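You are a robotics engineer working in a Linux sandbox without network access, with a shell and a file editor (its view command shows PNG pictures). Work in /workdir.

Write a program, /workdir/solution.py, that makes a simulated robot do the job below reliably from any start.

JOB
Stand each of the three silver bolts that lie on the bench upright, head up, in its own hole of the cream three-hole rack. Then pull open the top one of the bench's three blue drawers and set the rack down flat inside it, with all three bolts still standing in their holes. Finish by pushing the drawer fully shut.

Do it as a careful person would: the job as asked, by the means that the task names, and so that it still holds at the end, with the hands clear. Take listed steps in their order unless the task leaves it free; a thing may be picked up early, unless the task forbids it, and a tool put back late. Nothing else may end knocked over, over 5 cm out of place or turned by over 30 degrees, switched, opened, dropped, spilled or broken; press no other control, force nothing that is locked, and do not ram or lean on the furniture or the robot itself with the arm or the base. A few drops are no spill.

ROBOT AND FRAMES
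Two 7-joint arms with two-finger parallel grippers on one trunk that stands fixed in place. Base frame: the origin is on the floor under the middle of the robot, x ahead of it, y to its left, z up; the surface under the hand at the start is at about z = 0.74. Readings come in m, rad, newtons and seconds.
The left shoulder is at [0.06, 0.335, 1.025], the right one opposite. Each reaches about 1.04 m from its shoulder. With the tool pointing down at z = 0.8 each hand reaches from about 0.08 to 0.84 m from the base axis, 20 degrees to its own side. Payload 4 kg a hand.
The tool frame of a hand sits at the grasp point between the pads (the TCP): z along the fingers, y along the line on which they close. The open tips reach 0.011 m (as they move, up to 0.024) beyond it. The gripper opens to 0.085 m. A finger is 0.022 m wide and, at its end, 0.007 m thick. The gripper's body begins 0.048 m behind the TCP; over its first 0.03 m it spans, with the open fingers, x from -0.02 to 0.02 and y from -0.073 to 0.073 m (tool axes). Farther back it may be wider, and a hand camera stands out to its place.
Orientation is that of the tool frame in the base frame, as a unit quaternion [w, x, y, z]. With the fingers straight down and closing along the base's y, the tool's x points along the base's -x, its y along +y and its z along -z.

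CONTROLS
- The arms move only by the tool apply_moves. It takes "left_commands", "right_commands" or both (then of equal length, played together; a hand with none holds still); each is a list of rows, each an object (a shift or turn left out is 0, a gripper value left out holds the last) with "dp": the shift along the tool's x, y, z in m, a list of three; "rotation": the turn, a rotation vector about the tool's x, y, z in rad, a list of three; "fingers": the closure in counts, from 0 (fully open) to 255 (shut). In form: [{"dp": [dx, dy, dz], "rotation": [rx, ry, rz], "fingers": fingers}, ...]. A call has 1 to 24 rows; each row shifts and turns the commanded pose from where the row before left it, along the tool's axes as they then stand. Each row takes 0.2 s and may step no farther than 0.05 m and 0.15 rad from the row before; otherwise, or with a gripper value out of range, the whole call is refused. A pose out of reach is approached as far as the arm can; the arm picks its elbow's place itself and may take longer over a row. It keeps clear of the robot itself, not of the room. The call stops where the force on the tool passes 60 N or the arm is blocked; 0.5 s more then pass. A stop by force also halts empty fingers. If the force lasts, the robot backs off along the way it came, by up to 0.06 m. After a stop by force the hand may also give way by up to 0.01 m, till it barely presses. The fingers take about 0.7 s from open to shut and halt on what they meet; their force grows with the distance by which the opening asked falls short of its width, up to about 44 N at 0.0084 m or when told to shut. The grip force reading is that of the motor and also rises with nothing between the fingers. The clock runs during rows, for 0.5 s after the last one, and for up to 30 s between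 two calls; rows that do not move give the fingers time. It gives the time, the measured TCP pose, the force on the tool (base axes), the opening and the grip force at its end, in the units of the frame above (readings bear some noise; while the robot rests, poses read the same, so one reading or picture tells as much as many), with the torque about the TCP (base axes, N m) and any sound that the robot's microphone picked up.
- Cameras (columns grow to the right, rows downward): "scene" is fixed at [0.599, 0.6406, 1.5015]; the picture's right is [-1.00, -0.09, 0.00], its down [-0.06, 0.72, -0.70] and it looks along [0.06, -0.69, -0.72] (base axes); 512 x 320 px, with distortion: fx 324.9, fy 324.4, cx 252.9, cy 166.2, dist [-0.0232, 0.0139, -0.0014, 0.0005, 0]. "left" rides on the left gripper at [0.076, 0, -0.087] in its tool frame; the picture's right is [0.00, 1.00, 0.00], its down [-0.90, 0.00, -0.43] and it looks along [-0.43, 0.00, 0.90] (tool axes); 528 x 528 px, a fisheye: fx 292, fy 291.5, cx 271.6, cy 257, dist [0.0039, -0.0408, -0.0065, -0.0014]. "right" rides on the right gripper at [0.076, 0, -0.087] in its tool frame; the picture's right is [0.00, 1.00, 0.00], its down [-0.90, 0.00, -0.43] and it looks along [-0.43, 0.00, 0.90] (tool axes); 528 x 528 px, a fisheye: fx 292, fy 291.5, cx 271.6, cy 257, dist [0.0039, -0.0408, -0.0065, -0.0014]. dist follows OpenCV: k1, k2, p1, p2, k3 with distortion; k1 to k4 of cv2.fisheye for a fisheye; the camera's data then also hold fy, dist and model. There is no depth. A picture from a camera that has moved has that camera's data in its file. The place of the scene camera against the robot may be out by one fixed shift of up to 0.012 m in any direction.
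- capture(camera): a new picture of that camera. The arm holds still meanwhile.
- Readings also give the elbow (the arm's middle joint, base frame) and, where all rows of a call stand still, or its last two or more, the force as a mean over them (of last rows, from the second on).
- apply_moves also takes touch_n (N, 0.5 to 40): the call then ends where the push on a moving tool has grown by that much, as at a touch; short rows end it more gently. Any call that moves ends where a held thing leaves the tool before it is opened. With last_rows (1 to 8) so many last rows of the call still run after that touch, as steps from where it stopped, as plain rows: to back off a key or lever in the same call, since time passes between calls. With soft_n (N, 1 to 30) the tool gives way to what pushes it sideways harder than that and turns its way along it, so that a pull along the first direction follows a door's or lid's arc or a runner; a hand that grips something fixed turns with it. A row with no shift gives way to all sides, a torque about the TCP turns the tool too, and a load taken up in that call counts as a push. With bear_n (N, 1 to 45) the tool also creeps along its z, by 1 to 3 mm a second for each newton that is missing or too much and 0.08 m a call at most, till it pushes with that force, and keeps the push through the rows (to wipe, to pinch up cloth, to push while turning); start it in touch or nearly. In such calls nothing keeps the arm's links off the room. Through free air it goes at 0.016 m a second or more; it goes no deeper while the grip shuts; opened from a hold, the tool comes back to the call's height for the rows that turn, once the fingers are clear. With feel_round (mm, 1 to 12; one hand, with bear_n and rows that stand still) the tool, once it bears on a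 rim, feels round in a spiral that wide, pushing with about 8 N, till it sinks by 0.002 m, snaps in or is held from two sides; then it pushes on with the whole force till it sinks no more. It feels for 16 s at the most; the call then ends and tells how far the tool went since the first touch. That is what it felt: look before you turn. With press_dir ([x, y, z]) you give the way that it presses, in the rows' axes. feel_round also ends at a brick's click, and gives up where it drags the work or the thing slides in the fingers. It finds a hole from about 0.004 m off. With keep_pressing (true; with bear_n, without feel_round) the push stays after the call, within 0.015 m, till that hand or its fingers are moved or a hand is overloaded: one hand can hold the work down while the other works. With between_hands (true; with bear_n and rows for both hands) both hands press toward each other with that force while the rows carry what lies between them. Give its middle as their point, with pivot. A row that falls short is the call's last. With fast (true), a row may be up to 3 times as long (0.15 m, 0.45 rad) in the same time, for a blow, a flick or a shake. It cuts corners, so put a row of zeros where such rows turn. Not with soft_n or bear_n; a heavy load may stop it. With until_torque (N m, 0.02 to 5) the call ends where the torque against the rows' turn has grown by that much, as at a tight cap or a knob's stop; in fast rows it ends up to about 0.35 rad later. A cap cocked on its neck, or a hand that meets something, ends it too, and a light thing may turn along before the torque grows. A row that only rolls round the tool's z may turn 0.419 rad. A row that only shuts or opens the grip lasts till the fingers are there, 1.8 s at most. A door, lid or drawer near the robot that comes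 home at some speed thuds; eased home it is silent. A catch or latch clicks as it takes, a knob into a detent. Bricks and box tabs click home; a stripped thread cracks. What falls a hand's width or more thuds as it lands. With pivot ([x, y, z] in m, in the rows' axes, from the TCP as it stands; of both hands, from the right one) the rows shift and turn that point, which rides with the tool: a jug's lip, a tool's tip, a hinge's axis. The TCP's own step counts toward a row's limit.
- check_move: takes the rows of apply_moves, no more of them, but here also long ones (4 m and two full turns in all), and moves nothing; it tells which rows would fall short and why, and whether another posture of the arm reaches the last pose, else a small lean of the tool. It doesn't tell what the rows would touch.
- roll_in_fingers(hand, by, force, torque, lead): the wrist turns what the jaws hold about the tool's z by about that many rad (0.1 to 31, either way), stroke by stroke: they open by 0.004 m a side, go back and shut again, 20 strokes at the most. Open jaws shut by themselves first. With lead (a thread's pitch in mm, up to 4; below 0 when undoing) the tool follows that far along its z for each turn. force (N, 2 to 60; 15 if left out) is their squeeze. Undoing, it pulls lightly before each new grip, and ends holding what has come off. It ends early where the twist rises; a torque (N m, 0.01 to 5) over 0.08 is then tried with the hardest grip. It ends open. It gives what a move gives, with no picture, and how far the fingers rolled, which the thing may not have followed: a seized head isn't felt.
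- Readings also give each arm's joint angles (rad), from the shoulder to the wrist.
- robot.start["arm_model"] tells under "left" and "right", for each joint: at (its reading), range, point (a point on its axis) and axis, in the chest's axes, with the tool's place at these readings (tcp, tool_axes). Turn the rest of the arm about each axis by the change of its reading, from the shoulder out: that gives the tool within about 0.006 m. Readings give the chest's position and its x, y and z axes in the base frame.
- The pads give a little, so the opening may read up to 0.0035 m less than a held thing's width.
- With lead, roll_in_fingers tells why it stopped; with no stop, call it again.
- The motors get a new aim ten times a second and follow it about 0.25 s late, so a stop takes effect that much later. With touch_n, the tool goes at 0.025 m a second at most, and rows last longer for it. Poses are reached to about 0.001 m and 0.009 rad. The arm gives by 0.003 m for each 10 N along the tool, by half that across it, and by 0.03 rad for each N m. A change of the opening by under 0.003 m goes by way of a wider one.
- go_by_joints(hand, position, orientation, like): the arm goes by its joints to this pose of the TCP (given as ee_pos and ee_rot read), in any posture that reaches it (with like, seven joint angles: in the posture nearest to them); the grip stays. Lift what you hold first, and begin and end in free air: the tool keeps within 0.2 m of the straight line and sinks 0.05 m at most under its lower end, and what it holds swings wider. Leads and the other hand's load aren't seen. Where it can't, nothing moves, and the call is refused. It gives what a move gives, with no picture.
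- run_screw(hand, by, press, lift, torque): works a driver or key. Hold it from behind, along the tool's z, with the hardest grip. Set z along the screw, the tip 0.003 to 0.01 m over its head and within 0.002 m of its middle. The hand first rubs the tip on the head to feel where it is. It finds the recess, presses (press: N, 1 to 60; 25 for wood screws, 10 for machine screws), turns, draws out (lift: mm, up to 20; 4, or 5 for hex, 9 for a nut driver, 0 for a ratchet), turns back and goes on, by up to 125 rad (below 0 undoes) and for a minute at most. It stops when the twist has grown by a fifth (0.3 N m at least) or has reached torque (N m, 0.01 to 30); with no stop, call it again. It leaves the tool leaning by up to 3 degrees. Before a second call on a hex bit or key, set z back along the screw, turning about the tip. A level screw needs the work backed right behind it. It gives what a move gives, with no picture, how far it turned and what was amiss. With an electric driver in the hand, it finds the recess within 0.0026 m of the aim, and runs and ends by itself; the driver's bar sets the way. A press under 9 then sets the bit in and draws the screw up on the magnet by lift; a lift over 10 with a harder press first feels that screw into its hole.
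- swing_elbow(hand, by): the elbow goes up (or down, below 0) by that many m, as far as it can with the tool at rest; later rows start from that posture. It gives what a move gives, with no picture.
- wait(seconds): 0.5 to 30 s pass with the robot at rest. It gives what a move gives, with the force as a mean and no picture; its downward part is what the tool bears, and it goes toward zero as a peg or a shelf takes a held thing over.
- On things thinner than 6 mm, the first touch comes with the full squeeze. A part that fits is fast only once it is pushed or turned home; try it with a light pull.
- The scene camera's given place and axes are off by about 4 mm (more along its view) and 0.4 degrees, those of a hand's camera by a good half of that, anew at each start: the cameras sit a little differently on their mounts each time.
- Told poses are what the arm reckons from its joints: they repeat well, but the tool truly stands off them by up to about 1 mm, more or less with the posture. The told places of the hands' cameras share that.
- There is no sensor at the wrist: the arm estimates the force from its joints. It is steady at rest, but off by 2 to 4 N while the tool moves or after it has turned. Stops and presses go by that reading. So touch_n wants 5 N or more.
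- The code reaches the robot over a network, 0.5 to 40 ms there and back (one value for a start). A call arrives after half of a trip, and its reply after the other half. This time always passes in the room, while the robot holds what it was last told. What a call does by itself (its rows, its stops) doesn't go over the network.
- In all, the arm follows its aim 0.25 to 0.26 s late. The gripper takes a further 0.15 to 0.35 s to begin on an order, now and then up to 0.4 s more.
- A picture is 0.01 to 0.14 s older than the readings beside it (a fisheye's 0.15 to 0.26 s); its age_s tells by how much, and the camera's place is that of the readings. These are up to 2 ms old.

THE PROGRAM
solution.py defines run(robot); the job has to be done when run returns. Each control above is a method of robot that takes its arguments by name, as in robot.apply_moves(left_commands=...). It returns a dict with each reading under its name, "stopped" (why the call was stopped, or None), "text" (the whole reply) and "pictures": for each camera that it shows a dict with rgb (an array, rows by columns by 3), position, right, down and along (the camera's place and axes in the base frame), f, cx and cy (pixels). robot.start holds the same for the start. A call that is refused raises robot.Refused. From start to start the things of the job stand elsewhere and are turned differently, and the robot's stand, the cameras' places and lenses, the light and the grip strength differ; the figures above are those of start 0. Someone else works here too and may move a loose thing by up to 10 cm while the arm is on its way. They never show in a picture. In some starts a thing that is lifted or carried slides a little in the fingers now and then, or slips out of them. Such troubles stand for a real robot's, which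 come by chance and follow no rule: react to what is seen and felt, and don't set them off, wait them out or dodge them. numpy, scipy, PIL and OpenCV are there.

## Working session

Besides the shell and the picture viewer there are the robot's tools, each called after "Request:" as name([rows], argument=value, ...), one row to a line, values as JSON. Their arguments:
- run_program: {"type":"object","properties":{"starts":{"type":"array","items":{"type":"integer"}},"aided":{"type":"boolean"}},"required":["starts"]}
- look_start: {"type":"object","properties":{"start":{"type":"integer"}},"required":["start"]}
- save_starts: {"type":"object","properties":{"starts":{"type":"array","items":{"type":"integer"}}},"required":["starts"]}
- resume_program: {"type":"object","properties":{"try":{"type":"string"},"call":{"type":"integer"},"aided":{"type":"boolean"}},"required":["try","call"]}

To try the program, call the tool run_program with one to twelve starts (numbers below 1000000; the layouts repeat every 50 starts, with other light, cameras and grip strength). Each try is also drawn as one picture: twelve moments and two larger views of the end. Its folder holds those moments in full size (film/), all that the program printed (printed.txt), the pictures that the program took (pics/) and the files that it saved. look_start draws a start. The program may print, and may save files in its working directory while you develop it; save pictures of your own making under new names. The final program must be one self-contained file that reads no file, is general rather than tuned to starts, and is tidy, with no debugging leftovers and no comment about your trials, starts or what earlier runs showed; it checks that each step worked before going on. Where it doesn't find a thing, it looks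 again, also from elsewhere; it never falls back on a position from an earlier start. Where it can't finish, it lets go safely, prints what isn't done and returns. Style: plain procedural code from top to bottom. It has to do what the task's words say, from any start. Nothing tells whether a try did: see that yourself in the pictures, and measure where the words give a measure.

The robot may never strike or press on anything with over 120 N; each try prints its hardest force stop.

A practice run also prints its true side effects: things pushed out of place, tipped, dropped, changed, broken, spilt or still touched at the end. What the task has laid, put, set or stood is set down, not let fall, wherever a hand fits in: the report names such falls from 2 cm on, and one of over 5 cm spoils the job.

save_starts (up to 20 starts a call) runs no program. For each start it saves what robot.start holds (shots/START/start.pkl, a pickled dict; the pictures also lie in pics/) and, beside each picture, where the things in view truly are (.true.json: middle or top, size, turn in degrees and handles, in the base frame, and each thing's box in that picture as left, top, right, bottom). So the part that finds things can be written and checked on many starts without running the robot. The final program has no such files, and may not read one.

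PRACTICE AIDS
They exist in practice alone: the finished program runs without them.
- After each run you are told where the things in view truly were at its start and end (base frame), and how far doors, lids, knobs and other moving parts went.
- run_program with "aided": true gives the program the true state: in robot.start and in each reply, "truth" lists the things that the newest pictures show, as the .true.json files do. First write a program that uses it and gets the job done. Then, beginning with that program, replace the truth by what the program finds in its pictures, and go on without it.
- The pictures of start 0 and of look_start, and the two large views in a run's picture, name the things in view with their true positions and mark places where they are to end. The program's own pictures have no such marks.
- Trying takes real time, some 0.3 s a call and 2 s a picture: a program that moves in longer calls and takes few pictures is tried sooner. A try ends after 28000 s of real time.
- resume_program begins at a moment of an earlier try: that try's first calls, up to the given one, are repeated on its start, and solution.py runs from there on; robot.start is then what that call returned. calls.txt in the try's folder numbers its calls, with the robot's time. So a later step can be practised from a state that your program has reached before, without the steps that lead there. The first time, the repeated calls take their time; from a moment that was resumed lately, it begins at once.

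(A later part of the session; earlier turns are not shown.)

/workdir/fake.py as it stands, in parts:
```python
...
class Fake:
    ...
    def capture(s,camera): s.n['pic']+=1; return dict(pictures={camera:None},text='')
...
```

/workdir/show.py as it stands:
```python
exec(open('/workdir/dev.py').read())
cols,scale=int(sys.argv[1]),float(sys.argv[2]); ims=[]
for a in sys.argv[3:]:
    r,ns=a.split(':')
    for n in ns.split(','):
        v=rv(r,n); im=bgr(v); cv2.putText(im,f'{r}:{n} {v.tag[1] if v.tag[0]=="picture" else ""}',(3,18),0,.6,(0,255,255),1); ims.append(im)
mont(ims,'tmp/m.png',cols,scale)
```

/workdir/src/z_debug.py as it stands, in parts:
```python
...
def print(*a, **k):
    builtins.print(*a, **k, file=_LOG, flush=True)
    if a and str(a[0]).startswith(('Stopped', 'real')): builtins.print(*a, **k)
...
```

Request:
run_program(starts=[51,68,54,53,80,74,128,55,57,63,66,72], aided=true)

```text
start 51: the program ran to its end; ended at 260 s after 137 calls; force stops 0; side effects: none; picture: runs/016_start51/film.png
truly, at the start (base frame, m): bolt middle [0.769, 0.245, 0.749], turned 4.0 degrees; first rack hole top [0.718, 0.712, 0.748], turned 143.0 degrees; bolt middle [0.652, 0.466, 0.749], turned 52.0 degrees; second rack hole top [0.666, 0.644, 0.748], turned 143.0 degrees; bolt middle [0.753, 0.154, 0.749], turned -68.0 degrees; third rack hole top [0.615, 0.576, 0.748], turned 143.0 degrees; top bench drawer middle [0.762, 0.55, 0.604], slid to 0.0 (shut 0.0, open 0.42); rotor rack middle [0.666, 0.644, 0.76], turned 143.0 degrees
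truly, at the end (base frame, m): top bench drawer middle [0.762, 0.55, 0.604], slid to 0.0 (shut 0.0, open 0.42)
truly, parts that move: top bench drawer slides from 0 (shut) to 420 (open) mm: 0 at the start, 0 to 257.5 on the way, 0 at the end; kitchen scale tare button slides from 0 (shut) to 2 (open) mm: -0 at the start, -0 to -0 on the way, -0 at the end; middle bench drawer slides from 0 (shut) to 420 (open) mm: 0 at the start, 0 to 0 on the way, 0 at the end; near winder fixture plate slides from 0 (shut) to 120 (open) mm: 0 at the start, 0 to 0 on the way, 0 at the end; bottom bench drawer slides from 0 (shut) to 420 (open) mm: 0 at the start, 0 to 0 on the way, 0 at the end
real 381 cpu 25

start 68: the program ran to its end; ended at 277 s after 135 calls; force stops 0; side effects: none; picture: runs/016_start68/film.png
truly, at the start (base frame, m): bolt middle [0.581, 0.22, 0.749], turned 8.0 degrees; first rack hole top [0.653, 0.595, 0.748], turned 176.0 degrees; bolt middle [0.608, 0.141, 0.749], turned 54.0 degrees; second rack hole top [0.647, 0.51, 0.748], turned 176.0 degrees; bolt middle [0.74, 0.182, 0.749], turned 34.0 degrees; third rack hole top [0.642, 0.425, 0.748], turned 176.0 degrees; top bench drawer middle [0.712, 0.55, 0.604], slid to 0.0 (shut 0.0, open 0.42); rotor rack middle [0.647, 0.51, 0.76], turned 176.0 degrees
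truly, at the end (base frame, m): top bench drawer middle [0.712, 0.55, 0.604], slid to -0.0 (shut 0.0, open 0.42)
truly, parts that move: top bench drawer slides from 0 (shut) to 420 (open) mm: 0 at the start, 0 to 258.8 on the way, -0 at the end; kitchen scale tare button slides from 0 (shut) to 2 (open) mm: -0 at the start, -0 to -0 on the way, -0 at the end; middle bench drawer slides from 0 (shut) to 420 (open) mm: 0 at the start, 0 to 0 on the way, 0 at the end; bottom bench drawer slides from 0 (shut) to 420 (open) mm: 0 at the start, 0 to 0 on the way, 0 at the end
real 418 cpu 28

start 54: the program ran to its end; ended at 307 s after 157 calls; force stops 0; side effects: none; picture: runs/016_start54/film.png
truly, at the start (base frame, m): bolt middle [0.722, -0.168, 0.749], turned 29.0 degrees; first rack hole top [0.793, 0.26, 0.748], turned 154.0 degrees; bolt middle [0.808, -0.273, 0.749], turned 67.0 degrees; second rack hole top [0.756, 0.183, 0.748], turned 154.0 degrees; bolt middle [0.732, -0.066, 0.749], turned 54.0 degrees; third rack hole top [0.719, 0.106, 0.748], turned 154.0 degrees; top bench drawer middle [0.862, 0.1, 0.604], slid to 0.0 (shut 0.0, open 0.42); rotor rack middle [0.756, 0.183, 0.76], turned 154.0 degrees
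truly, at the end (base frame, m): top bench drawer middle [0.862, 0.1, 0.604], slid to -0.0 (shut 0.0, open 0.42)
truly, parts that move: top bench drawer slides from 0 (shut) to 420 (open) mm: 0 at the start, 0 to 260.9 on the way, -0 at the end; kitchen scale tare button slides from 0 (shut) to 2 (open) mm: -0 at the start, -0 to -0 on the way, -0 at the end; middle bench drawer slides from 0 (shut) to 420 (open) mm: 0 at the start, 0 to 0 on the way, 0 at the end
real 421 cpu 30

start 53: the program ran to its end; ended at 248 s after 137 calls; force stops 0; side effects: none; picture: runs/016_start53/film.png
truly, at the start (base frame, m): bolt middle [0.687, 0.154, 0.749], turned 114.0 degrees; first rack hole top [0.736, 0.696, 0.748], turned 145.0 degrees; bolt middle [0.648, 0.418, 0.749], turned 98.0 degrees; second rack hole top [0.688, 0.626, 0.748], turned 145.0 degrees; bolt middle [0.574, 0.284, 0.749], turned 157.0 degrees; third rack hole top [0.64, 0.556, 0.748], turned 145.0 degrees; top bench drawer middle [0.712, 0.6, 0.604], slid to 0.0 (shut 0.0, open 0.42); rotor rack middle [0.688, 0.626, 0.76], turned 145.0 degrees
truly, at the end (base frame, m): top bench drawer middle [0.712, 0.6, 0.604], slid to 0.0 (shut 0.0, open 0.42)
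truly, parts that move: top bench drawer slides from 0 (shut) to 420 (open) mm: 0 at the start, 0 to 258.9 on the way, 0 at the end; kitchen scale tare button slides from 0 (shut) to 2 (open) mm: -0 at the start, -0 to -0 on the way, -0 at the end; middle bench drawer slides from 0 (shut) to 420 (open) mm: 0 at the start, 0 to 0 on the way, 0 at the end; bottom bench drawer slides from 0 (shut) to 420 (open) mm: 0 at the start, 0 to 0 on the way, 0 at the end
real 379 cpu 26

start 80: the program ran to its end; ended at 306 s after 181 calls; force stops 0; side effects: none; picture: runs/016_start80/film.png
truly, at the start (base frame, m): bolt middle [0.376, -0.633, 0.749], turned 79.0 degrees; first rack hole top [0.728, -0.655, 0.748], turned 102.0 degrees; bolt middle [0.156, -0.618, 0.749], turned -48.0 degrees; second rack hole top [0.645, -0.673, 0.748], turned 102.0 degrees; bolt middle [0.361, -0.762, 0.749], turned 8.0 degrees; third rack hole top [0.562, -0.69, 0.748], turned 102.0 degrees; top bench drawer middle [0.5, -0.712, 0.604], slid to 0.0 (shut 0.0, open 0.42); rotor rack middle [0.645, -0.673, 0.76], turned 102.0 degrees; kitchen scale tare button middle [0.385, -0.834, 0.759], slid to -0.0 (shut 0.0, open 0.002); bare stator core middle [0.239, -0.878, 0.76], turned -102.0 degrees; kitchen scale middle [0.44, -0.92, 0.749], turned -180.0 degrees
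truly, at the end (base frame, m): bolt middle [0.58, -0.667, 0.604], turned 105.0 degrees; bolt middle [0.495, -0.667, 0.604], turned 105.0 degrees; bolt middle [0.41, -0.669, 0.604], turned 94.0 degrees; top bench drawer middle [0.5, -0.712, 0.604], slid to -0.0 (shut 0.0, open 0.42); rotor rack middle [0.497, -0.669, 0.587], turned 90.0 degrees; kitchen scale tare button middle [0.385, -0.834, 0.759], slid to -0.0 (shut 0.0, open 0.002); bare stator core middle [0.239, -0.878, 0.76], turned -102.0 degrees; kitchen scale middle [0.44, -0.92, 0.749], turned -180.0 degrees; bare stator core middle [0.079, -0.868, 0.76], turned 171.0 degrees; route card middle [0.65, -0.86, 0.74], turned -177.0 degrees
truly, parts that move: top bench drawer slides from 0 (shut) to 420 (open) mm: 0 at the start, 0 to 257.3 on the way, -0 at the end; kitchen scale tare button slides from 0 (shut) to 2 (open) mm: -0 at the start, -0 to -0 on the way, -0 at the end; middle bench drawer slides from 0 (shut) to 420 (open) mm: 0 at the start, 0 to 0 on the way, 0 at the end; bottom bench drawer slides from 0 (shut) to 420 (open) mm: 0 at the start, 0 to 0 on the way, 0 at the end
real 460 cpu 42

start 74: the program ran to its end; ended at 284 s after 160 calls; force stops 0; side effects: none; picture: runs/016_start74/film.png
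truly, at the start (base frame, m): bolt middle [0.269, -0.718, 0.749], turned 109.0 degrees; first rack hole top [0.723, -0.728, 0.748], turned 88.0 degrees; bolt middle [0.497, -0.611, 0.749], turned 2.0 degrees; second rack hole top [0.638, -0.726, 0.748], turned 88.0 degrees; bolt middle [0.109, -0.69, 0.749], turned -77.0 degrees; third rack hole top [0.553, -0.723, 0.748], turned 88.0 degrees; top bench drawer middle [0.55, -0.712, 0.604], slid to 0.0 (shut 0.0, open 0.42); rotor rack middle [0.638, -0.726, 0.76], turned 88.0 degrees; kitchen scale tare button middle [0.435, -0.834, 0.759], slid to -0.0 (shut 0.0, open 0.002); bare stator core middle [0.289, -0.878, 0.76], turned -102.0 degrees
truly, at the end (base frame, m): bolt middle [0.545, -0.67, 0.604], turned 129.0 degrees; bolt middle [0.461, -0.668, 0.604], turned 105.0 degrees; top bench drawer middle [0.55, -0.712, 0.604], slid to -0.0 (shut 0.0, open 0.42); rotor rack middle [0.549, -0.671, 0.587], turned 90.0 degrees; kitchen scale tare button middle [0.435, -0.834, 0.759], slid to -0.0 (shut 0.0, open 0.002); bare stator core middle [0.289, -0.878, 0.76], turned -102.0 degrees; kitchen scale middle [0.49, -0.92, 0.749], turned -180.0 degrees; bare stator core middle [0.129, -0.868, 0.76], turned 171.0 degrees
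truly, parts that move: top bench drawer slides from 0 (shut) to 420 (open) mm: 0 at the start, 0 to 258.5 on the way, -0 at the end; kitchen scale tare button slides from 0 (shut) to 2 (open) mm: -0 at the start, -0 to -0 on the way, -0 at the end; middle bench drawer slides from 0 (shut) to 420 (open) mm: 0 at the start, 0 to 0 on the way, 0 at the end; bottom bench drawer slides from 0 (shut) to 420 (open) mm: 0 at the start, 0 to 0 on the way, 0 at the end
real 390 cpu 31

start 128: the program ran to its end; ended at 373 s after 188 calls; force stops 0; side effects: none; picture: runs/016_start128/film.png
truly, at the start (base frame, m): bolt middle [0.751, 0.065, 0.749], turned 19.0 degrees; first rack hole top [0.546, 0.305, 0.748], turned -51.0 degrees; bolt middle [0.92, -0.03, 0.749], turned -31.0 degrees; second rack hole top [0.612, 0.358, 0.748], turned -51.0 degrees; bolt middle [0.751, 0.184, 0.749], turned -131.0 degrees; third rack hole top [0.679, 0.411, 0.748], turned -51.0 degrees; top bench drawer middle [0.751, 0.256, 0.604], slid to 0.0 (shut 0.0, open 0.42); rotor rack middle [0.612, 0.358, 0.76], turned -51.0 degrees; marker pen middle [0.668, 0.548, 0.749], turned -127.0 degrees; route card middle [0.749, 0.467, 0.74], turned -42.0 degrees; sponge middle [0.799, 0.629, 0.756]; ink pad middle [0.882, 0.532, 0.748], turned -45.0 degrees
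truly, at the end (base frame, m): top bench drawer middle [0.751, 0.256, 0.604], slid to -0.0 (shut 0.0, open 0.42)
truly, parts that move: top bench drawer slides from 0 (shut) to 420 (open) mm: 0 at the start, 0 to 258 on the way, -0 at the end; kitchen scale tare button slides from 0 (shut) to 2 (open) mm: -0 at the start, -0 to -0 on the way, -0 at the end; middle bench drawer slides from 0 (shut) to 420 (open) mm: 0 at the start, 0 to 0 on the way, 0 at the end; bottom bench drawer slides from 0 (shut) to 420 (open) mm: 0 at the start, 0 to 0 on the way, 0 at the end
real 488 cpu 37

start 55: the program ran to its end; ended at 274 s after 146 calls; force stops 0; side effects: none; picture: runs/016_start55/film.png
truly, at the start (base frame, m): bolt middle [0.658, -0.183, 0.749], turned -121.0 degrees; first rack hole top [0.871, -0.065, 0.748], turned -43.0 degrees; bolt middle [0.577, -0.342, 0.749], turned 68.0 degrees; second rack hole top [0.928, -0.002, 0.748], turned -43.0 degrees; bolt middle [0.659, -0.328, 0.749], turned -75.0 degrees; third rack hole top [0.986, 0.06, 0.748], turned -43.0 degrees; top bench drawer middle [0.928, -0.15, 0.604], slid to 0.0 (shut 0.0, open 0.42); rotor rack middle [0.928, -0.002, 0.76], turned -43.0 degrees; bare stator core middle [0.74, -0.558, 0.76], turned -144.0 degrees; ball bearing middle [0.605, -0.661, 0.745], turned -1.0 degrees; bare stator core middle [0.86, -0.452, 0.76], turned -57.0 degrees
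truly, at the end (base frame, m): top bench drawer middle [0.928, -0.15, 0.604], slid to -0.0 (shut 0.0, open 0.42); ball bearing middle [0.605, -0.661, 0.745], turned -1.0 degrees; ball bearing middle [0.442, -1.001, 0.745], turned 60.0 degrees; end shield middle [0.548, -0.944, 0.755], turned 133.0 degrees; ball bearing middle [0.675, -0.668, 0.745], turned 131.0 degrees; wound stator middle [0.696, -0.838, 0.793], turned -116.0 degrees; tester power switch middle [0.424, -1.11, 0.803], turned to 0.0 degrees (shut 0.0, open 90.0)
truly, parts that move: top bench drawer slides from 0 (shut) to 420 (open) mm: 0 at the start, 0 to 259.6 on the way, -0 at the end; tester power switch turns from 0 (shut) to 90 (open) degrees: 0 at the start, 0 to 0 on the way, 0 at the end; kitchen scale tare button slides from 0 (shut) to 2 (open) mm: -0 at the start, -0 to -0 on the way, -0 at the end; middle bench drawer slides from 0 (shut) to 420 (open) mm: 0 at the start, 0 to 0 on the way, 0 at the end; bottom bench drawer slides from 0 (shut) to 420 (open) mm: 0 at the start, 0 to 0 on the way, 0 at the end
real 411 cpu 27

start 57: the program ran to its end; ended at 284 s after 155 calls; force stops 0; side effects: none; picture: runs/016_start57/film.png
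truly, at the start (base frame, m): bolt middle [0.791, -0.067, 0.749], turned -2.0 degrees; first rack hole top [0.995, -0.05, 0.748], turned 125.0 degrees; bolt middle [0.622, -0.332, 0.749], turned 88.0 degrees; second rack hole top [0.925, -0.099, 0.748], turned 125.0 degrees; bolt middle [0.523, -0.308, 0.749], turned -65.0 degrees; third rack hole top [0.855, -0.148, 0.748], turned 125.0 degrees; top bench drawer middle [0.892, -0.114, 0.604], slid to 0.0 (shut 0.0, open 0.42); rotor rack middle [0.925, -0.099, 0.76], turned 125.0 degrees; bare stator core middle [0.704, -0.523, 0.76], turned -144.0 degrees; bare stator core middle [0.825, -0.417, 0.76], turned -57.0 degrees; kitchen scale tare button middle [0.897, -0.282, 0.759], slid to -0.0 (shut 0.0, open 0.002); ball bearing middle [0.569, -0.626, 0.745], turned -1.0 degrees; ball bearing middle [0.64, -0.633, 0.745], turned 131.0 degrees
truly, at the end (base frame, m): top bench drawer middle [0.892, -0.114, 0.604], slid to 0.0 (shut 0.0, open 0.42); ball bearing middle [0.569, -0.626, 0.745], turned -1.0 degrees; end shield middle [0.513, -0.909, 0.755], turned 133.0 degrees; ball bearing middle [0.407, -0.965, 0.745], turned 60.0 degrees; wound stator middle [0.661, -0.803, 0.793], turned -116.0 degrees; ball bearing middle [0.64, -0.633, 0.745], turned 131.0 degrees; tester power switch middle [0.389, -1.075, 0.803], turned to 0.0 degrees (shut 0.0, open 90.0)
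truly, parts that move: top bench drawer slides from 0 (shut) to 420 (open) mm: 0 at the start, 0 to 261.1 on the way, 0 at the end; kitchen scale tare button slides from 0 (shut) to 2 (open) mm: -0 at the start, -0 to -0 on the way, -0 at the end; middle bench drawer slides from 0 (shut) to 420 (open) mm: 0 at the start, 0 to 0 on the way, 0 at the end; bottom bench drawer slides from 0 (shut) to 420 (open) mm: 0 at the start, 0 to 0 on the way, 0 at the end; tester power switch turns from 0 (shut) to 90 (open) degrees: 0 at the start, 0 to 0 on the way, 0 at the end
real 429 cpu 27

start 63: the program ran to its end; ended at 298 s after 167 calls; force stops 0; side effects: none; picture: runs/016_start63/film.png
truly, at the start (base frame, m): bolt middle [0.966, -0.171, 0.749], turned 96.0 degrees; first rack hole top [0.854, -0.145, 0.748], turned -41.0 degrees; bolt middle [0.75, -0.342, 0.749], turned -66.0 degrees; second rack hole top [0.909, -0.081, 0.748], turned -41.0 degrees; bolt middle [0.65, -0.255, 0.749], turned -64.0 degrees; third rack hole top [0.965, -0.016, 0.748], turned -41.0 degrees; top bench drawer middle [0.963, -0.114, 0.604], slid to 0.0 (shut 0.0, open 0.42); rotor rack middle [0.909, -0.081, 0.76], turned -41.0 degrees
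truly, at the end (base frame, m): top bench drawer middle [0.963, -0.114, 0.604], slid to 0.0 (shut 0.0, open 0.42); ball bearing middle [0.477, -0.965, 0.745], turned 60.0 degrees; end shield middle [0.583, -0.909, 0.755], turned 133.0 degrees; ball bearing middle [0.64, -0.626, 0.745], turned -1.0 degrees; tester power switch middle [0.46, -1.075, 0.803], turned to 0.0 degrees (shut 0.0, open 90.0); bare stator core middle [0.237, -1.057, 0.76], turned 0.0 degrees; wound stator middle [0.732, -0.803, 0.793], turned -116.0 degrees
truly, parts that move: top bench drawer slides from 0 (shut) to 420 (open) mm: 0 at the start, 0 to 260.1 on the way, 0 at the end; tester power switch turns from 0 (shut) to 90 (open) degrees: 0 at the start, 0 to 0 on the way, 0 at the end; kitchen scale tare button slides from 0 (shut) to 2 (open) mm: -0 at the start, -0 to -0 on the way, -0 at the end; middle bench drawer slides from 0 (shut) to 420 (open) mm: 0 at the start, 0 to 0 on the way, 0 at the end
real 409 cpu 28

start 66: the program ran to its end; ended at 286 s after 184 calls; force stops 0; side effects: none; picture: runs/016_start66/film.png
truly, at the start (base frame, m): bolt middle [0.542, -0.402, 0.749], turned 151.0 degrees; first rack hole top [0.883, -0.117, 0.748], turned 12.0 degrees; bolt middle [0.721, -0.095, 0.749], turned -3.0 degrees; second rack hole top [0.865, -0.034, 0.748], turned 12.0 degrees; bolt middle [0.652, -0.124, 0.749], turned 70.0 degrees; third rack hole top [0.848, 0.049, 0.748], turned 12.0 degrees; top bench drawer middle [0.892, -0.114, 0.604], slid to 0.0 (shut 0.0, open 0.42); rotor rack middle [0.865, -0.034, 0.76], turned 12.0 degrees; bare stator core middle [0.704, -0.523, 0.76], turned -144.0 degrees; bare stator core middle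 [0.825, -0.417, 0.76], turned -57.0 degrees; kitchen scale tare button middle [0.897, -0.282, 0.759], slid to -0.0 (shut 0.0, open 0.002); ball bearing middle [0.569, -0.626, 0.745], turned -1.0 degrees; ball bearing middle [0.64, -0.633, 0.745], turned 131.0 degrees
truly, at the end (base frame, m): bolt middle [0.694, -0.191, 0.777], turned 113.0 degrees; first rack hole top [0.697, -0.194, 0.748], turned -34.0 degrees; bolt middle [0.742, -0.12, 0.777], turned 138.0 degrees; second rack hole top [0.745, -0.123, 0.748], turned -34.0 degrees; bolt middle [0.791, -0.055, 0.777], turned 177.0 degrees; third rack hole top [0.793, -0.053, 0.748], turned -34.0 degrees; top bench drawer middle [0.711, 0.067, 0.604], slid to 0.2564 (shut 0.0, open 0.42); rotor rack middle [0.745, -0.123, 0.76], turned -34.0 degrees; ball bearing middle [0.569, -0.626, 0.745], turned -1.0 degrees; end shield middle [0.513, -0.909, 0.755], turned 133.0 degrees; ball bearing middle [0.407, -0.965, 0.745], turned 60.0 degrees; wound stator middle [0.661, -0.803, 0.793], turned -116.0 degrees; ball bearing middle [0.64, -0.633, 0.745], turned 131.0 degrees; tester power switch middle [0.389, -1.075, 0.803], turned to 0.0 degrees (shut 0.0, open 90.0)
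truly, parts that move: top bench drawer slides from 0 (shut) to 420 (open) mm: 0 at the start, 0 to 256.4 on the way, 256.4 at the end; kitchen scale tare button slides from 0 (shut) to 2 (open) mm: -0 at the start, -0 to -0 on the way, -0 at the end; middle bench drawer slides from 0 (shut) to 420 (open) mm: 0 at the start, 0 to 0 on the way, 0 at the end; tester power switch turns from 0 (shut) to 90 (open) degrees: 0 at the start, 0 to 0 on the way, 0 at the end
Stopped: the rack could not be carried to the drawer. Not done: set the rack in the drawer; shut the drawer.
real 425 cpu 38

start 72: the program ran to its end; ended at 599 s after 299 calls; force stops 0; side effects: none; picture: runs/016_start72/film.png
truly, at the start (base frame, m): bolt middle [0.604, -0.245, 0.749], turned 47.0 degrees; first rack hole top [0.861, 0.084, 0.748], turned -152.0 degrees; bolt middle [0.524, -0.288, 0.749], turned 37.0 degrees; second rack hole top [0.901, 0.008, 0.748], turned -152.0 degrees; bolt middle [0.713, -0.098, 0.749], turned 42.0 degrees; third rack hole top [0.94, -0.067, 0.748], turned -152.0 degrees; top bench drawer middle [0.928, -0.079, 0.604], slid to 0.0 (shut 0.0, open 0.42); rotor rack middle [0.901, 0.008, 0.76], turned -152.0 degrees; bare stator core middle [0.74, -0.487, 0.76], turned -144.0 degrees
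truly, at the end (base frame, m): bolt middle [0.683, 0.158, 0.597], turned -164.0 degrees; first rack hole top [0.716, 0.169, 0.575], turned 134.0 degrees; bolt middle [0.652, 0.112, 0.604], turned 110.0 degrees; second rack hole top [0.655, 0.11, 0.575], turned 134.0 degrees; bolt middle [0.592, 0.054, 0.604], turned 105.0 degrees; third rack hole top [0.594, 0.051, 0.575], turned 134.0 degrees; top bench drawer middle [0.744, 0.105, 0.604], slid to 0.2601 (shut 0.0, open 0.42); rotor rack middle [0.655, 0.11, 0.587], turned 134.0 degrees; top bench drawer top [0.785, 0.064, 0.567], turned 135.0 degrees; ball bearing middle [0.442, -0.93, 0.745], turned 60.0 degrees; end shield middle [0.548, -0.873, 0.755], turned 133.0 degrees; tester power switch middle [0.424, -1.039, 0.803], turned to 0.0 degrees (shut 0.0, open 90.0); ball bearing middle [0.605, -0.59, 0.745], turned -1.0 degrees; bare stator core middle [0.202, -1.022, 0.76], turned 0.0 degrees; wound stator middle [0.696, -0.767, 0.793], turned -116.0 degrees; ball bearing middle [0.675, -0.598, 0.745], turned 131.0 degrees
truly, parts that move: top bench drawer slides from 0 (shut) to 420 (open) mm: 0 at the start, 0 to 260.1 on the way, 260.1 at the end; kitchen scale tare button slides from 0 (shut) to 2 (open) mm: -0 at the start, -0 to -0 on the way, -0 at the end; middle bench drawer slides from 0 (shut) to 420 (open) mm: 0 at the start, 0 to 0 on the way, 0 at the end; bottom bench drawer slides from 0 (shut) to 420 (open) mm: 0 at the start, 0 to 0 on the way, 0 at the end; tester power switch turns from 0 (shut) to 90 (open) degrees: 0 at the start, 0 to 0 on the way, 0 at the end
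Stopped: debug cap. Not done: set the rack in the drawer; shut the drawer.
real 853 cpu 128
```

```bash
cd /workdir && ./ev.sh 16 | cut -c1-420; awk '/<slide_drawer/{f=1} f' runs/016_start66/log.txt | grep -v "park\|set_fingers" | sed 's/ q \[[^]]*\]//' | cut -c1-230 | head -40
```

```text
128: S in F S in F S in D D P G D P | v29
51: S in S P in S in D D G D | v22
53: S rim in S in S P in D D P G D | v22
54: P S S in S Pno in S in D P D P G D | v25
55: B G S in S in S in D D G D | v24
57: S in S in S in D D B G G D | v25
63: S in S in F S in D D B G G D | v26
66: S in S in S in D D B norack@v20 Gfail@v20 B norack@v22 Gfail@v22 B norack@v24 Gfail@v24 norack@v25 rackerr9.2@v26 B norack@v28 Gfail@v28 B norack@v30 Gfail@v30 norack@v31 rackerr9.1@v32 B norack@v34 Gfail@v34 B norack@v36 Gfail@v36 norack@v37 rackerr9.2@v38 B G Stopped: the rack could not be carried to the drawer. Not do | v41
68: S in S P in S P in D P D G D thud P | v22
72: S in S in S in bolterr5@v19 F Fno F Fno F Fno B G bolterr15@v23 F STANDERR@v25 D D G bolterr615@v33 bolterr472@v33 F bolterr474@v43 F bolterr616@v52 bolterr474@v52 bolterr573@v52 B norack@v53 Gfail@v53 bolterr616@v63 bolterr474@v63 F Stopped: debug cap. Not done: set the rack in the drawer; sh | v70
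74: S P P SLIP@v9 S in S in S SLIP@v19 S in D D G D | v26
80: S SLIP@v10 S in S in F bolterr97@v24 S in norack@v27 rackerr23.4@v28 D P D G D | v32
 179.7 <slide_drawer -> True 
 179.7 >slide_drawer  [] 1
 179.7 <slide_drawer -> False 
Done: open the top drawer
 179.7 plan_transfer  [0.8656 -0.0333 0.74 1.775] <(68, 4)> _ _ 0.075 -> None 
 179.7 >shift_rack  (left right)
 179.7  >grip_rack  right ([0.8598 -0.0354 0.8509 0.353 0.52 0] ..17.. [0.7386 -0.1215 0.7759 -0.447 0.52 0] [0.7386 -0.1215 0.8509 -0.447 0.52 0])
 191.8    find_rack (v20) [0.8656 -0.0333 0.74 1.775] 0.25 () -> None 
 191.8    find_rack (v20) [0.8656 -0.0333 0.567 1.775] 0.25 () -> [0.8648 -0.2171 0.567 0.202] 
       RACKERR v20 False [0.5999 0.7443] -0.3 0 [0.865, -0.034, 0.76]
 191.8   see_rack  v20 -> False 
 191.8  <grip_rack -> False 
 191.8 <shift_rack -> True 
 191.8 >inspect_rack 
 195.8   find_rack (v21) [0.8656 -0.0333 0.74 1.775] 0.4 () -> [0.8652 -0.0329 0.74 1.775] 
       RACKERR v21 True [0.1866 1.104] -0.3 0 [0.865, -0.034, 0.76]
 195.8  see_rack  v21 0.4 -> True 
 195.8  standing_bolts v21 [0.8652 -0.0329 0.74 1.775] -> (True True True) 
 195.8 <inspect_rack -> v21 
 195.8 plan_transfer  [0.8652 -0.0329 0.74 1.775] <(68, 4)> _ _ 0.075 -> None 
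 195.8 >shift_rack  (left right)
 195.8  >grip_rack  right ([0.8593 -0.0351 0.8509 0.3536 0.52 0] ..17.. [0.7386 -0.1215 0.7759 -0.4464 0.52 0] [0.7386 -0.1215 0.8509 -0.4464 0.52 0])
 199.9    find_rack (v22) [0.8652 -0.0329 0.74 1.775] 0.25 () -> None 
 199.9    find_rack (v22) [0.8652 -0.0329 0.567 1.775] 0.25 () -> None 
       RACKERR v22 False [0.1866 1.104] -0.3 0 [0.865, -0.034, 0.76]
 199.9   see_rack  v22 -> False 
 199.9  <grip_rack -> False 
 199.9 <shift_rack -> True 
 199.9 >inspect_rack 
 204.3   find_rack (v23) [0.8652 -0.0329 0.74 1.775] 0.4 () -> [0.8652 -0.0332 0.74 1.775] 
       RACKERR v23 True [0.1952 0.8044] -0.3 0 [0.865, -0.034, 0.76]
 204.3  see_rack  v23 0.4 -> True 
 204.3  standing_bolts v23 [0.8652 -0.0332 0.74 1.775] -> (True True True) 
 204.3 <inspect_rack -> v23 
 204.3 plan_transfer  [0.8652 -0.0332 0.74 1.775] <(68, 4)> _ _ 0.075 -> None 
 204.3 >shift_rack  (left right)
 204.3  >grip_rack  right ([0.8593 -0.0354 0.8509 0.3533 0.52 0] ..17.. [0.7384 -0.1217 0.7759 -0.4467 0.52 0] [0.7384 -0.1217 0.8509 -0.4467 0.52 0])
 208.4    find_rack (v24) [0.8652 -0.0332 0.74 1.775] 0.25 () -> None 
 208.4    find_rack (v24) [0.8652 -0.0332 0.567 1.775] 0.25 () -> None 
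       RACKERR v24 False [0.1952 0.8044] -0.3 0 [0.865, -0.034, 0.76]
```

```bash
cd /workdir && awk '/<slide_drawer/{f=1} f' runs/016_start72/log.txt | grep -v "park" | sed 's/ q \[[^]]*\]//' | cut -c1-250 | head -64
```

```text
 247.3 <slide_drawer -> True 
 247.3 >slide_drawer  [] 1
 247.3 <slide_drawer -> False 
Done: open the top drawer
 247.3 plan_transfer  [0.7831 -0.1536 0.74 1.254] <(68, 4)> _ _ 0.075 -> (right ..5.. [0.6566 0.1102 0.567 0.7776] ([0.7819 -0.1539 0.8496 0.2394 0.13 0] ..8.. [0.6554 0.1105 0.6016 -0.2375 0.13 0] [0.6554 0.1105 0.6766 -0.2375 0.13 0])) 
 247.3 >grip_rack  right ([0.7819 -0.1539 0.8496 0.2394 0.13 0] ..8.. [0.6554 0.1105 0.6016 -0.2375 0.13 0] [0.6554 0.1105 0.6766 -0.2375 0.13 0])
 253.5  set_fingers  right 0.054 -> None 0.054
       RACKERR v26 True [0.936 -0.1498] -0.2 0 [0.783, -0.154, 0.76]
 259.0  see_rack  v26 -> True 
 263.1   move  right ([0.7827 -0.1544 0.7746 0.2385 0.13 0]) {'touch_n': 7} -> True  at [0.7834 -0.1541 0.775 0.2329 0.1353 0.0023] F [0.2, 0.8, 1.1] [None]
 264.9   set_fingers  right 0 -> None 0.04
 264.9  take  right [0.7827 -0.1544 0.7746 0.2385 0.13 0] 0.04 -> True 
 264.9 <grip_rack -> True 
 264.9 >carry  right [0.7839 -0.1541 0.74 1.254] <(68, 4)> [0.6566 0.1102 0.567 0.7776] 0.054 0.075
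 274.6  move  right ([0.6562 0.1103 0.5984 -0.2431 0.1353 0.0023]) 0.004 {'touch_n': 7} -> False  at [0.6561 0.1103 0.6022 -0.2471 0.1353 -0.0014] F [-0.6, -0.8, -1.2] ["stopped in row 6 (right hand): the force on the tool changed by as much as was a
 276.1  set_fingers  right 0.054 -> None 0.0536
 278.1 <carry -> [0.6566 0.1102 0.567 0.7776] 
 278.1 >inspect_rack 
 280.3  set_fingers  right 0.0853 -> None 0.0851
       RACKERR v27 True [0.8655 0.4076] 0.0 0 [0.655, 0.11, 0.587]
 283.6  see_rack  v27 0.4 -> True 
 283.6  standing_bolts v27 [0.6559 0.1104 0.567 0.7686] -> (True True False) 
 283.6 <inspect_rack -> v27 
 283.6 >survey_bolts  v27 0.85
 283.6  find_bolts  v27 [0.64 0.0983 0.8164] 0.33 0.85 -> () 
 283.6  set_fingers  right 0.0853 -> None 0.0851
 289.1  find_bolts  v28 [0.6664 -0.2246 1.036] 0.33 0.85 -> () 
 289.1  set_fingers  right 0.0853 -> None 0.0851
 293.9  find_bolts  v29 [0.5306 -0.3907 1.04] 0.33 0.85 -> () 
 293.9  set_fingers  right 0.0853 -> None 0.0851
 300.0  find_bolts  v30 [0.826 -0.0619 1.032] 0.33 0.85 -> () 
 300.0  set_fingers  right 0.0853 -> None 0.0851
 307.1  find_bolts  v31 [0.4028 -0.6032 1.033] 0.33 0.85 -> () 
 312.1  set_fingers  left 0.0853 -> None 0.0851
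 317.5  find_bolts  v32 [0.9213 0.1625 1.002] 0.33 0.85 -> () 
 317.5 <survey_bolts -> None  cpu 10.3
 317.5 >survey_bolts  v27 0.65
 317.5  find_bolts  v27 [0.64 0.0983 0.8164] 0.33 0.65 -> () 
 324.7  set_fingers  right 0.0853 -> None 0.0851
       BOLTERR v33 [614.9  30.7 143. ] 153.6 
       BOLTERR v33 [472.3 194.4 143. ] 50.7 
 329.9  find_bolts  v33 [0.6675 -0.2265 1.039] 0.33 0.65 -> ([0.7921 -0.5283 0.747 1.391 0.07] [0.9098 -0.3459 0.747 5.878 0.07])  cpu 3.1
 329.9 <survey_bolts -> None  cpu 4.6
 329.9 >fetch_bolt  [0.9098 -0.3459 0.747 5.878 0.07] 0.045
 329.9  plan_transfer  [0.9098 -0.3459 0.747 5.878 0.07] <(5, 4)> _ _ 0.06 -> (right ..5.. [0.6434 -0.3604 0.747 -0.0518 0.07] ([0.9016 -0.3424 0.8281 5.878 0.51 0] ..8.. [0.6345 -0.3599 0.7681 -0.0518 0.51 0] [0.6345 -0.3599 0.8281 -0.0518 0.51 0]))
 335.8  set_fingers  right 0.024 -> None 0.0245
 339.4  find_bolts  v34 [0.9098 -0.3459 0.747 5.878 0.07] 0.06 0.78 -> () 
 339.4 <fetch_bolt -> True 
 339.4 >inspect_rack 
 342.0  set_fingers  right 0.0853 -> None 0.0851
 345.9   find_rack (v35) [0.6559 0.1104 0.567 0.7686] 0.4 (2) -> [0.6559 0.1106 0.567 0.7711] 
       RACKERR v35 True [0.8648 0.5705] 0.2 0 [0.655, 0.11, 0.587]
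 345.9  see_rack  v35 0.4 -> True 
 345.9  standing_bolts v35 [0.6559 0.1106 0.567 0.7711] -> (True True False) 
 345.9 <inspect_rack -> v35 
 345.9 >survey_bolts  v35 0.85
 345.9  find_bolts  v35 [0.6378 0.0974 0.8155] 0.33 0.85 -> () 
 345.9  set_fingers  right 0.0853 -> None 0.0851
 353.4  find_bolts  v36 [0.7513 -0.5149 1.041] 0.33 0.85 -> () 
 353.4  set_fingers  right 0.0853 -> None 0.0851
 359.0  find_bolts  v37 [0.8452 -0.3468 1.04] 0.33 0.85 -> ()  cpu 2.6
 359.0  set_fingers  right 0.0853 -> None 0.0851
 365.4  find_bolts  v38 [0.6672 -0.224 1.036] 0.33 0.85 -> ()  cpu 2.4
 365.4  set_fingers  right 0.0853 -> None 0.0851
```

```bash
cd /workdir && awk '/<slide_drawer/{exit} {print}' runs/016_start72/log.txt | grep -v "park\|set_fingers.*0.0853" | sed 's/ q \[[^]]*\]//' | cut -c1-250 | awk '/>stand_bolt/{n++} n>=3' | head -62; python3 show.py 3 0.8 16.72:17,18,19,22,23,25
```

```text
 121.3 >stand_bolt  right [0.7138 -0.0967 0.747 3.903 0.07] [0.7073 -0.1028 0.7674 3.903 -0.19 0] 0.032
 125.3  set_fingers  right 0.032 -> None 0.0324
       BOLTERR v17 [-0.9 -0.5 -2. ] 0.1 close
 131.0  find_bolts  v17 [0.7138 -0.0967 0.747 3.903 0.07] 0.06 0.78 -> ([0.7133 -0.0971 0.747 3.896 0.07]) 
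 135.1   move  right ([0.7068 -0.1031 0.7674 3.896 -0.19 0]) {'touch_n': 7} -> True  at [0.7064 -0.1034 0.7677 -2.393 -0.1863 0.0022] F [0.7, -0.1, -0.5] [None]
 136.2   set_fingers  right 0 -> None 0.0095
 136.2  take  right [0.7068 -0.1031 0.7674 3.896 -0.19 0] 0.01 -> True 
       RACKERR v18 True [1.239 0.78] -0.2 0 [0.901, 0.008, 0.76]
 145.0  see_rack  v18 -> True 
       HELD [-5.1 -1 20.8]
 151.5   move  right ([0.8497 0.0686 0.7997 0.8764 1.316 0]) 0.002 {'touch_n': 6} -> True  at [0.8496 0.0688 0.7997 0.8575 1.314 0.0143] F [0.1, 0.3, 1.3] [None]
 152.6   set_fingers  right 0.028 -> None 0.0284
 153.7  sink_bolt  right [0.8497 0.0686 0.8254 0.8764 1.316 0] [0.8497 0.0686 0.7997 0.8764 1.316 0] [0.837 0.0532 0.8447 0.8764 1.316 0] -> True 
 153.7 <stand_bolt -> None 
 153.7 >inspect_rack 
       RACKERR v19 True [0.7348 0.3237] -0.2 0 [0.901, 0.008, 0.76]
 159.0  see_rack  v19 0.4 -> True 
 159.0  standing_bolts v19 [0.9017 0.0083 0.74 2.056] -> (True True False) 
 159.0 <inspect_rack -> v19 
 159.0 >survey_bolts  v19 0.85
       BOLTERR v19 [  2.7  -5.  -16. ] -1.1 
 159.0  find_bolts  v19 [0.8358 -0.0177 0.9792] 0.33 0.85 -> ([0.8712 0.0513 0.755 1.466 0.07]) 
 159.0 <survey_bolts -> None 
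 159.0 >fetch_bolt  [0.8712 0.0513 0.755 1.466 0.07] 0.045
 159.0  plan_transfer  [0.8712 0.0513 0.755 1.466 0.07] <(5, 4)> _ _ 0.06 -> None 
 159.0 <fetch_bolt -> False 
 159.0 >fetch_bolt  [0.8712 0.0513 0.755 1.466 0.07] 0.06
 159.0  plan_transfer  [0.8712 0.0513 0.755 1.466 0.07] <(5, 4)> _ _ 0.06 -> None 
 159.0 <fetch_bolt -> False 
 159.0 >fetch_bolt  [0.8712 0.0513 0.755 1.466 0.07] 0.08
 159.0  plan_transfer  [0.8712 0.0513 0.755 1.466 0.07] <(5, 4)> _ _ 0.06 -> None 
 159.0 <fetch_bolt -> False 
 159.0 >shift_rack  (left right)
 159.0  >grip_rack  left ([0.8943 0.0112 0.8505 -0.3649 0.65 0] ..17.. [0.7782 -0.1471 0.7755 -1.165 0.65 0] [0.7782 -0.1471 0.8505 -1.165 0.65 0])
 167.6   set_fingers  left 0.054 -> None 0.0544
       RACKERR v20 True [-0.1582 0.7712] -0.4 0 [0.901, 0.008, 0.76]
 174.6   see_rack  v20 -> True 
 178.8    move  left ([0.8934 0.0116 0.7755 -0.3685 0.65 0]) {'touch_n': 7} -> True  at [0.8933 0.0124 0.7756 -0.3613 0.6479 -0.0038] F [-1.7, 0.6, 0.1] [None]
 180.6    set_fingers  left 0 -> None 0.0392
 180.6   take  left [0.8934 0.0116 0.7755 -0.3685 0.65 0] 0.04 -> True 
 180.6  <grip_rack -> True 
 188.4  set_fingers  left 0.054 -> None 0.0536
 189.7 <shift_rack -> True 
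 189.7 >inspect_rack 
       RACKERR v21 True [-0.5446 -0.6662] -0.2 0 [0.783, -0.154, 0.76]
 194.0  see_rack  v21 0.4 -> True 
 194.0  standing_bolts v21 [0.7825 -0.1547 0.74 1.253] -> (True True False) 
 194.0 <inspect_rack -> v21 
 194.0 >survey_bolts  v21 0.85
 194.0  find_bolts  v21 [0.7358 -0.1236 0.9839] 0.33 0.85 -> ()  cpu 2.5
 199.7  find_bolts  v22 [0.8099 0.0715 1.048] 0.33 0.85 -> ()  cpu 2.2
       BOLTERR v23 [ 15.   -0.5 -16. ] 2.8 
 212.8  find_bolts  v23 [0.6682 -0.2262 1.038] 0.33 0.85 -> ([0.7971 -0.0889 0.755 0.8191 0.07])  cpu 2.3
 212.8 <survey_bolts -> None  cpu 7.4
 212.8 >fetch_bolt  [0.7971 -0.0889 0.755 0.8191 0.07] 0.045
 212.8  plan_transfer  [0.7971 -0.0889 0.755 0.8191 0.07] <(5, 4)> _ _ 0.06 -> (right ..5.. [0.6089 -0.254 0.747 -0.2623 0.07] ([0.7814 -0.1091 0.8361 1.219 0.34 0] ..8.. [0.5837 -0.2497 0.7681 0.1377 0.34 0] [0.5837 -0.2497 0.8281 0.1377 0.34 0])) 
 217.8  set_fingers  right 0.036 -> None 0.036
       BOLTERR v24 [  1.1   1.3 -16. ] 6.9 close
 221.3  find_bolts  v24 [0.7971 -0.0889 0.755 0.8191 0.07] 0.06 0.78 -> ([0.7859 -0.0973 0.755 0.8895 0.07]) 
 221.3 <fetch_bolt -> True 
 221.3 >inspect_rack 
       RACKERR v25 True [0.0975 0.3832] -0.1 0 [0.783, -0.154, 0.76]
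```

View /workdir/tmp/m.png

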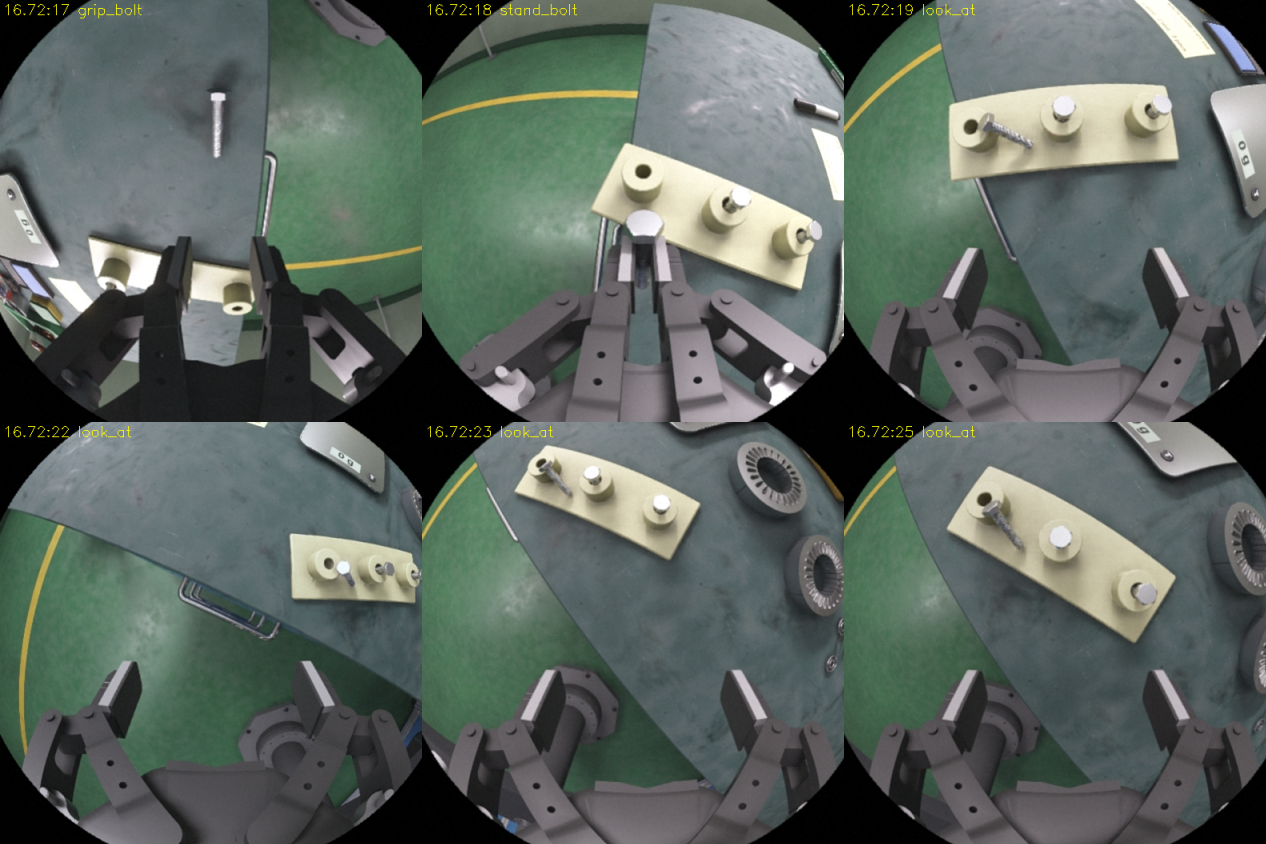

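```bash
cd /workdir && awk '$2>143 && $2<156' runs/016_start72/calls.txt; cp solution.py tmp/solution_016.py; cat > solution.py <<'E'
import numpy as np
from scipy.spatial.transform import Rotation
def run(robot):
    s=robot.start
    r=robot.capture(camera='right'); robot.capture(camera='scene')
    A=Rotation.from_quat(np.roll(s['right_ee_rot'],-1)).as_matrix()
    print(s['clock'],s['right_ee_pos'],s['right_opening'],s['right_wrist_force'],s['right_torque'],s['right_joint angles'])
    for t in r['truth']:
        if t['name'] in('bolt','rotor rack') and 'centre' in t: print(t['name'],t['centre'],t['yaw'],t['tilt'],(1000*(np.array(t['centre'])-s['right_ee_pos'])@A).round(1))
E
```

```text
77 143.9 s apply_moves
78 145.0 s wait
79 145.0 s capture
80 146.6 s apply_moves
81 147.4 s apply_moves
82 148.2 s apply_moves
83 151.5 s apply_moves
84 152.6 s apply_moves
85 153.7 s apply_moves
86 155.3 s apply_moves
```

Request:
resume_program(try="016_start72", call=82, aided=true)

```text
start 72: the program ran to its end; ended at 148 s after 2 calls; force stops 0; side effects: bolt is still touched; picture: runs/017_start72/film.png
truly, at the start (base frame, m): bolt middle [0.604, -0.245, 0.749], turned 47.0 degrees; first rack hole top [0.861, 0.084, 0.748], turned -152.0 degrees; bolt middle [0.524, -0.288, 0.749], turned 37.0 degrees; second rack hole top [0.901, 0.008, 0.748], turned -152.0 degrees; bolt middle [0.713, -0.098, 0.749], turned 42.0 degrees; third rack hole top [0.94, -0.067, 0.748], turned -152.0 degrees; top bench drawer middle [0.928, -0.079, 0.604], slid to 0.0 (shut 0.0, open 0.42); rotor rack middle [0.901, 0.008, 0.76], turned -152.0 degrees; bare stator core middle [0.74, -0.487, 0.76], turned -144.0 degrees
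truly, at the end (base frame, m): bolt middle [0.861, 0.084, 0.816], turned -143.0 degrees; first rack hole top [0.861, 0.084, 0.748], turned -152.0 degrees; bolt middle [0.898, 0.006, 0.777], turned -176.0 degrees; second rack hole top [0.901, 0.008, 0.748], turned -152.0 degrees; bolt middle [0.937, -0.068, 0.777], turned 179.0 degrees; third rack hole top [0.94, -0.067, 0.748], turned -152.0 degrees; top bench drawer middle [0.928, -0.079, 0.604], slid to 0.0 (shut 0.0, open 0.42); rotor rack middle [0.901, 0.008, 0.76], turned -152.0 degrees; route card middle [1.138, -0.078, 0.74], turned -132.0 degrees; marker pen middle [1.22, 0.004, 0.749], turned 143.0 degrees; kitchen scale middle [1.032, -0.269, 0.749], turned -135.0 degrees; middle bench drawer middle [0.926, -0.078, 0.454], slid to 0.0 (shut 0.0, open 0.42); ink pad middle [1.203, -0.211, 0.748], turned -135.0 degrees
truly, parts that move: top bench drawer slides from 0 (shut) to 420 (open) mm: 0 at the start, 0 to 0 on the way, 0 at the end; kitchen scale tare button slides from 0 (shut) to 2 (open) mm: -0 at the start, -0 to -0 on the way, -0 at the end; middle bench drawer slides from 0 (shut) to 420 (open) mm: 0 at the start, 0 to 0 on the way, 0 at the end
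148.2 [0.85, 0.069, 0.8258] 0.0095 [1.7, -0.3, -1.5] [0.23, 0.13, 0.16] [-0.141, 1.655, -1.251, 1.056, 0.913, -0.079, 0.565]
bolt [0.861, 0.084, 0.816] -144.0 86 [-4.8 -1.2 20.4]
bolt [0.898, 0.006, 0.777] -176.0 86 [-51.9  77.1  -4.7]
bolt [0.937, -0.068, 0.777] 179.0 86 [-60.1 154.4 -35.4]
rotor rack [0.901, 0.008, 0.76] -152.0 0 [-67.5  78.    2.9]
```

Request:
resume_program(try="016_start72", call=83, aided=true)

```text
start 72: the program ran to its end; ended at 152 s after 2 calls; force stops 0; side effects: bolt is still touched; picture: runs/018_start72/film.png
truly, at the start (base frame, m): bolt middle [0.604, -0.245, 0.749], turned 47.0 degrees; first rack hole top [0.861, 0.084, 0.748], turned -152.0 degrees; bolt middle [0.524, -0.288, 0.749], turned 37.0 degrees; second rack hole top [0.901, 0.008, 0.748], turned -152.0 degrees; bolt middle [0.713, -0.098, 0.749], turned 42.0 degrees; third rack hole top [0.94, -0.067, 0.748], turned -152.0 degrees; top bench drawer middle [0.928, -0.079, 0.604], slid to 0.0 (shut 0.0, open 0.42); rotor rack middle [0.901, 0.008, 0.76], turned -152.0 degrees; bare stator core middle [0.74, -0.487, 0.76], turned -144.0 degrees
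truly, at the end (base frame, m): bolt middle [0.86, 0.084, 0.79], turned -148.0 degrees; first rack hole top [0.861, 0.084, 0.748], turned -152.0 degrees; bolt middle [0.898, 0.006, 0.777], turned -176.0 degrees; second rack hole top [0.901, 0.008, 0.748], turned -152.0 degrees; bolt middle [0.937, -0.068, 0.777], turned 179.0 degrees; third rack hole top [0.94, -0.067, 0.748], turned -152.0 degrees; top bench drawer middle [0.928, -0.079, 0.604], slid to 0.0 (shut 0.0, open 0.42); rotor rack middle [0.901, 0.008, 0.76], turned -152.0 degrees; route card middle [1.138, -0.078, 0.74], turned -132.0 degrees; marker pen middle [1.22, 0.004, 0.749], turned 143.0 degrees; middle bench drawer middle [0.926, -0.078, 0.454], slid to 0.0 (shut 0.0, open 0.42); kitchen scale middle [1.032, -0.269, 0.749], turned -135.0 degrees; ink pad middle [1.203, -0.211, 0.748], turned -135.0 degrees
truly, parts that move: top bench drawer slides from 0 (shut) to 420 (open) mm: 0 at the start, 0 to 0 on the way, 0 at the end; middle bench drawer slides from 0 (shut) to 420 (open) mm: 0 at the start, 0 to 0 on the way, 0 at the end
151.5 [0.8497, 0.0686, 0.7998] 0.0095 [0.1, 0.3, 1.3] [-0.21, 0.04, 0.15] [-0.141, 1.724, -1.307, 1.026, 0.963, -0.056, 0.593]
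bolt [0.86, 0.084, 0.79] -148.0 86 [-4.8 -2.  20.3]
bolt [0.898, 0.006, 0.777] -176.0 86 [-26.   77.3 -10.5]
bolt [0.937, -0.068, 0.777] 179.0 86 [-33.8 154.8 -41.1]
rotor rack [0.901, 0.008, 0.76] -152.0 0 [-41.6  78.4  -2.9]
```

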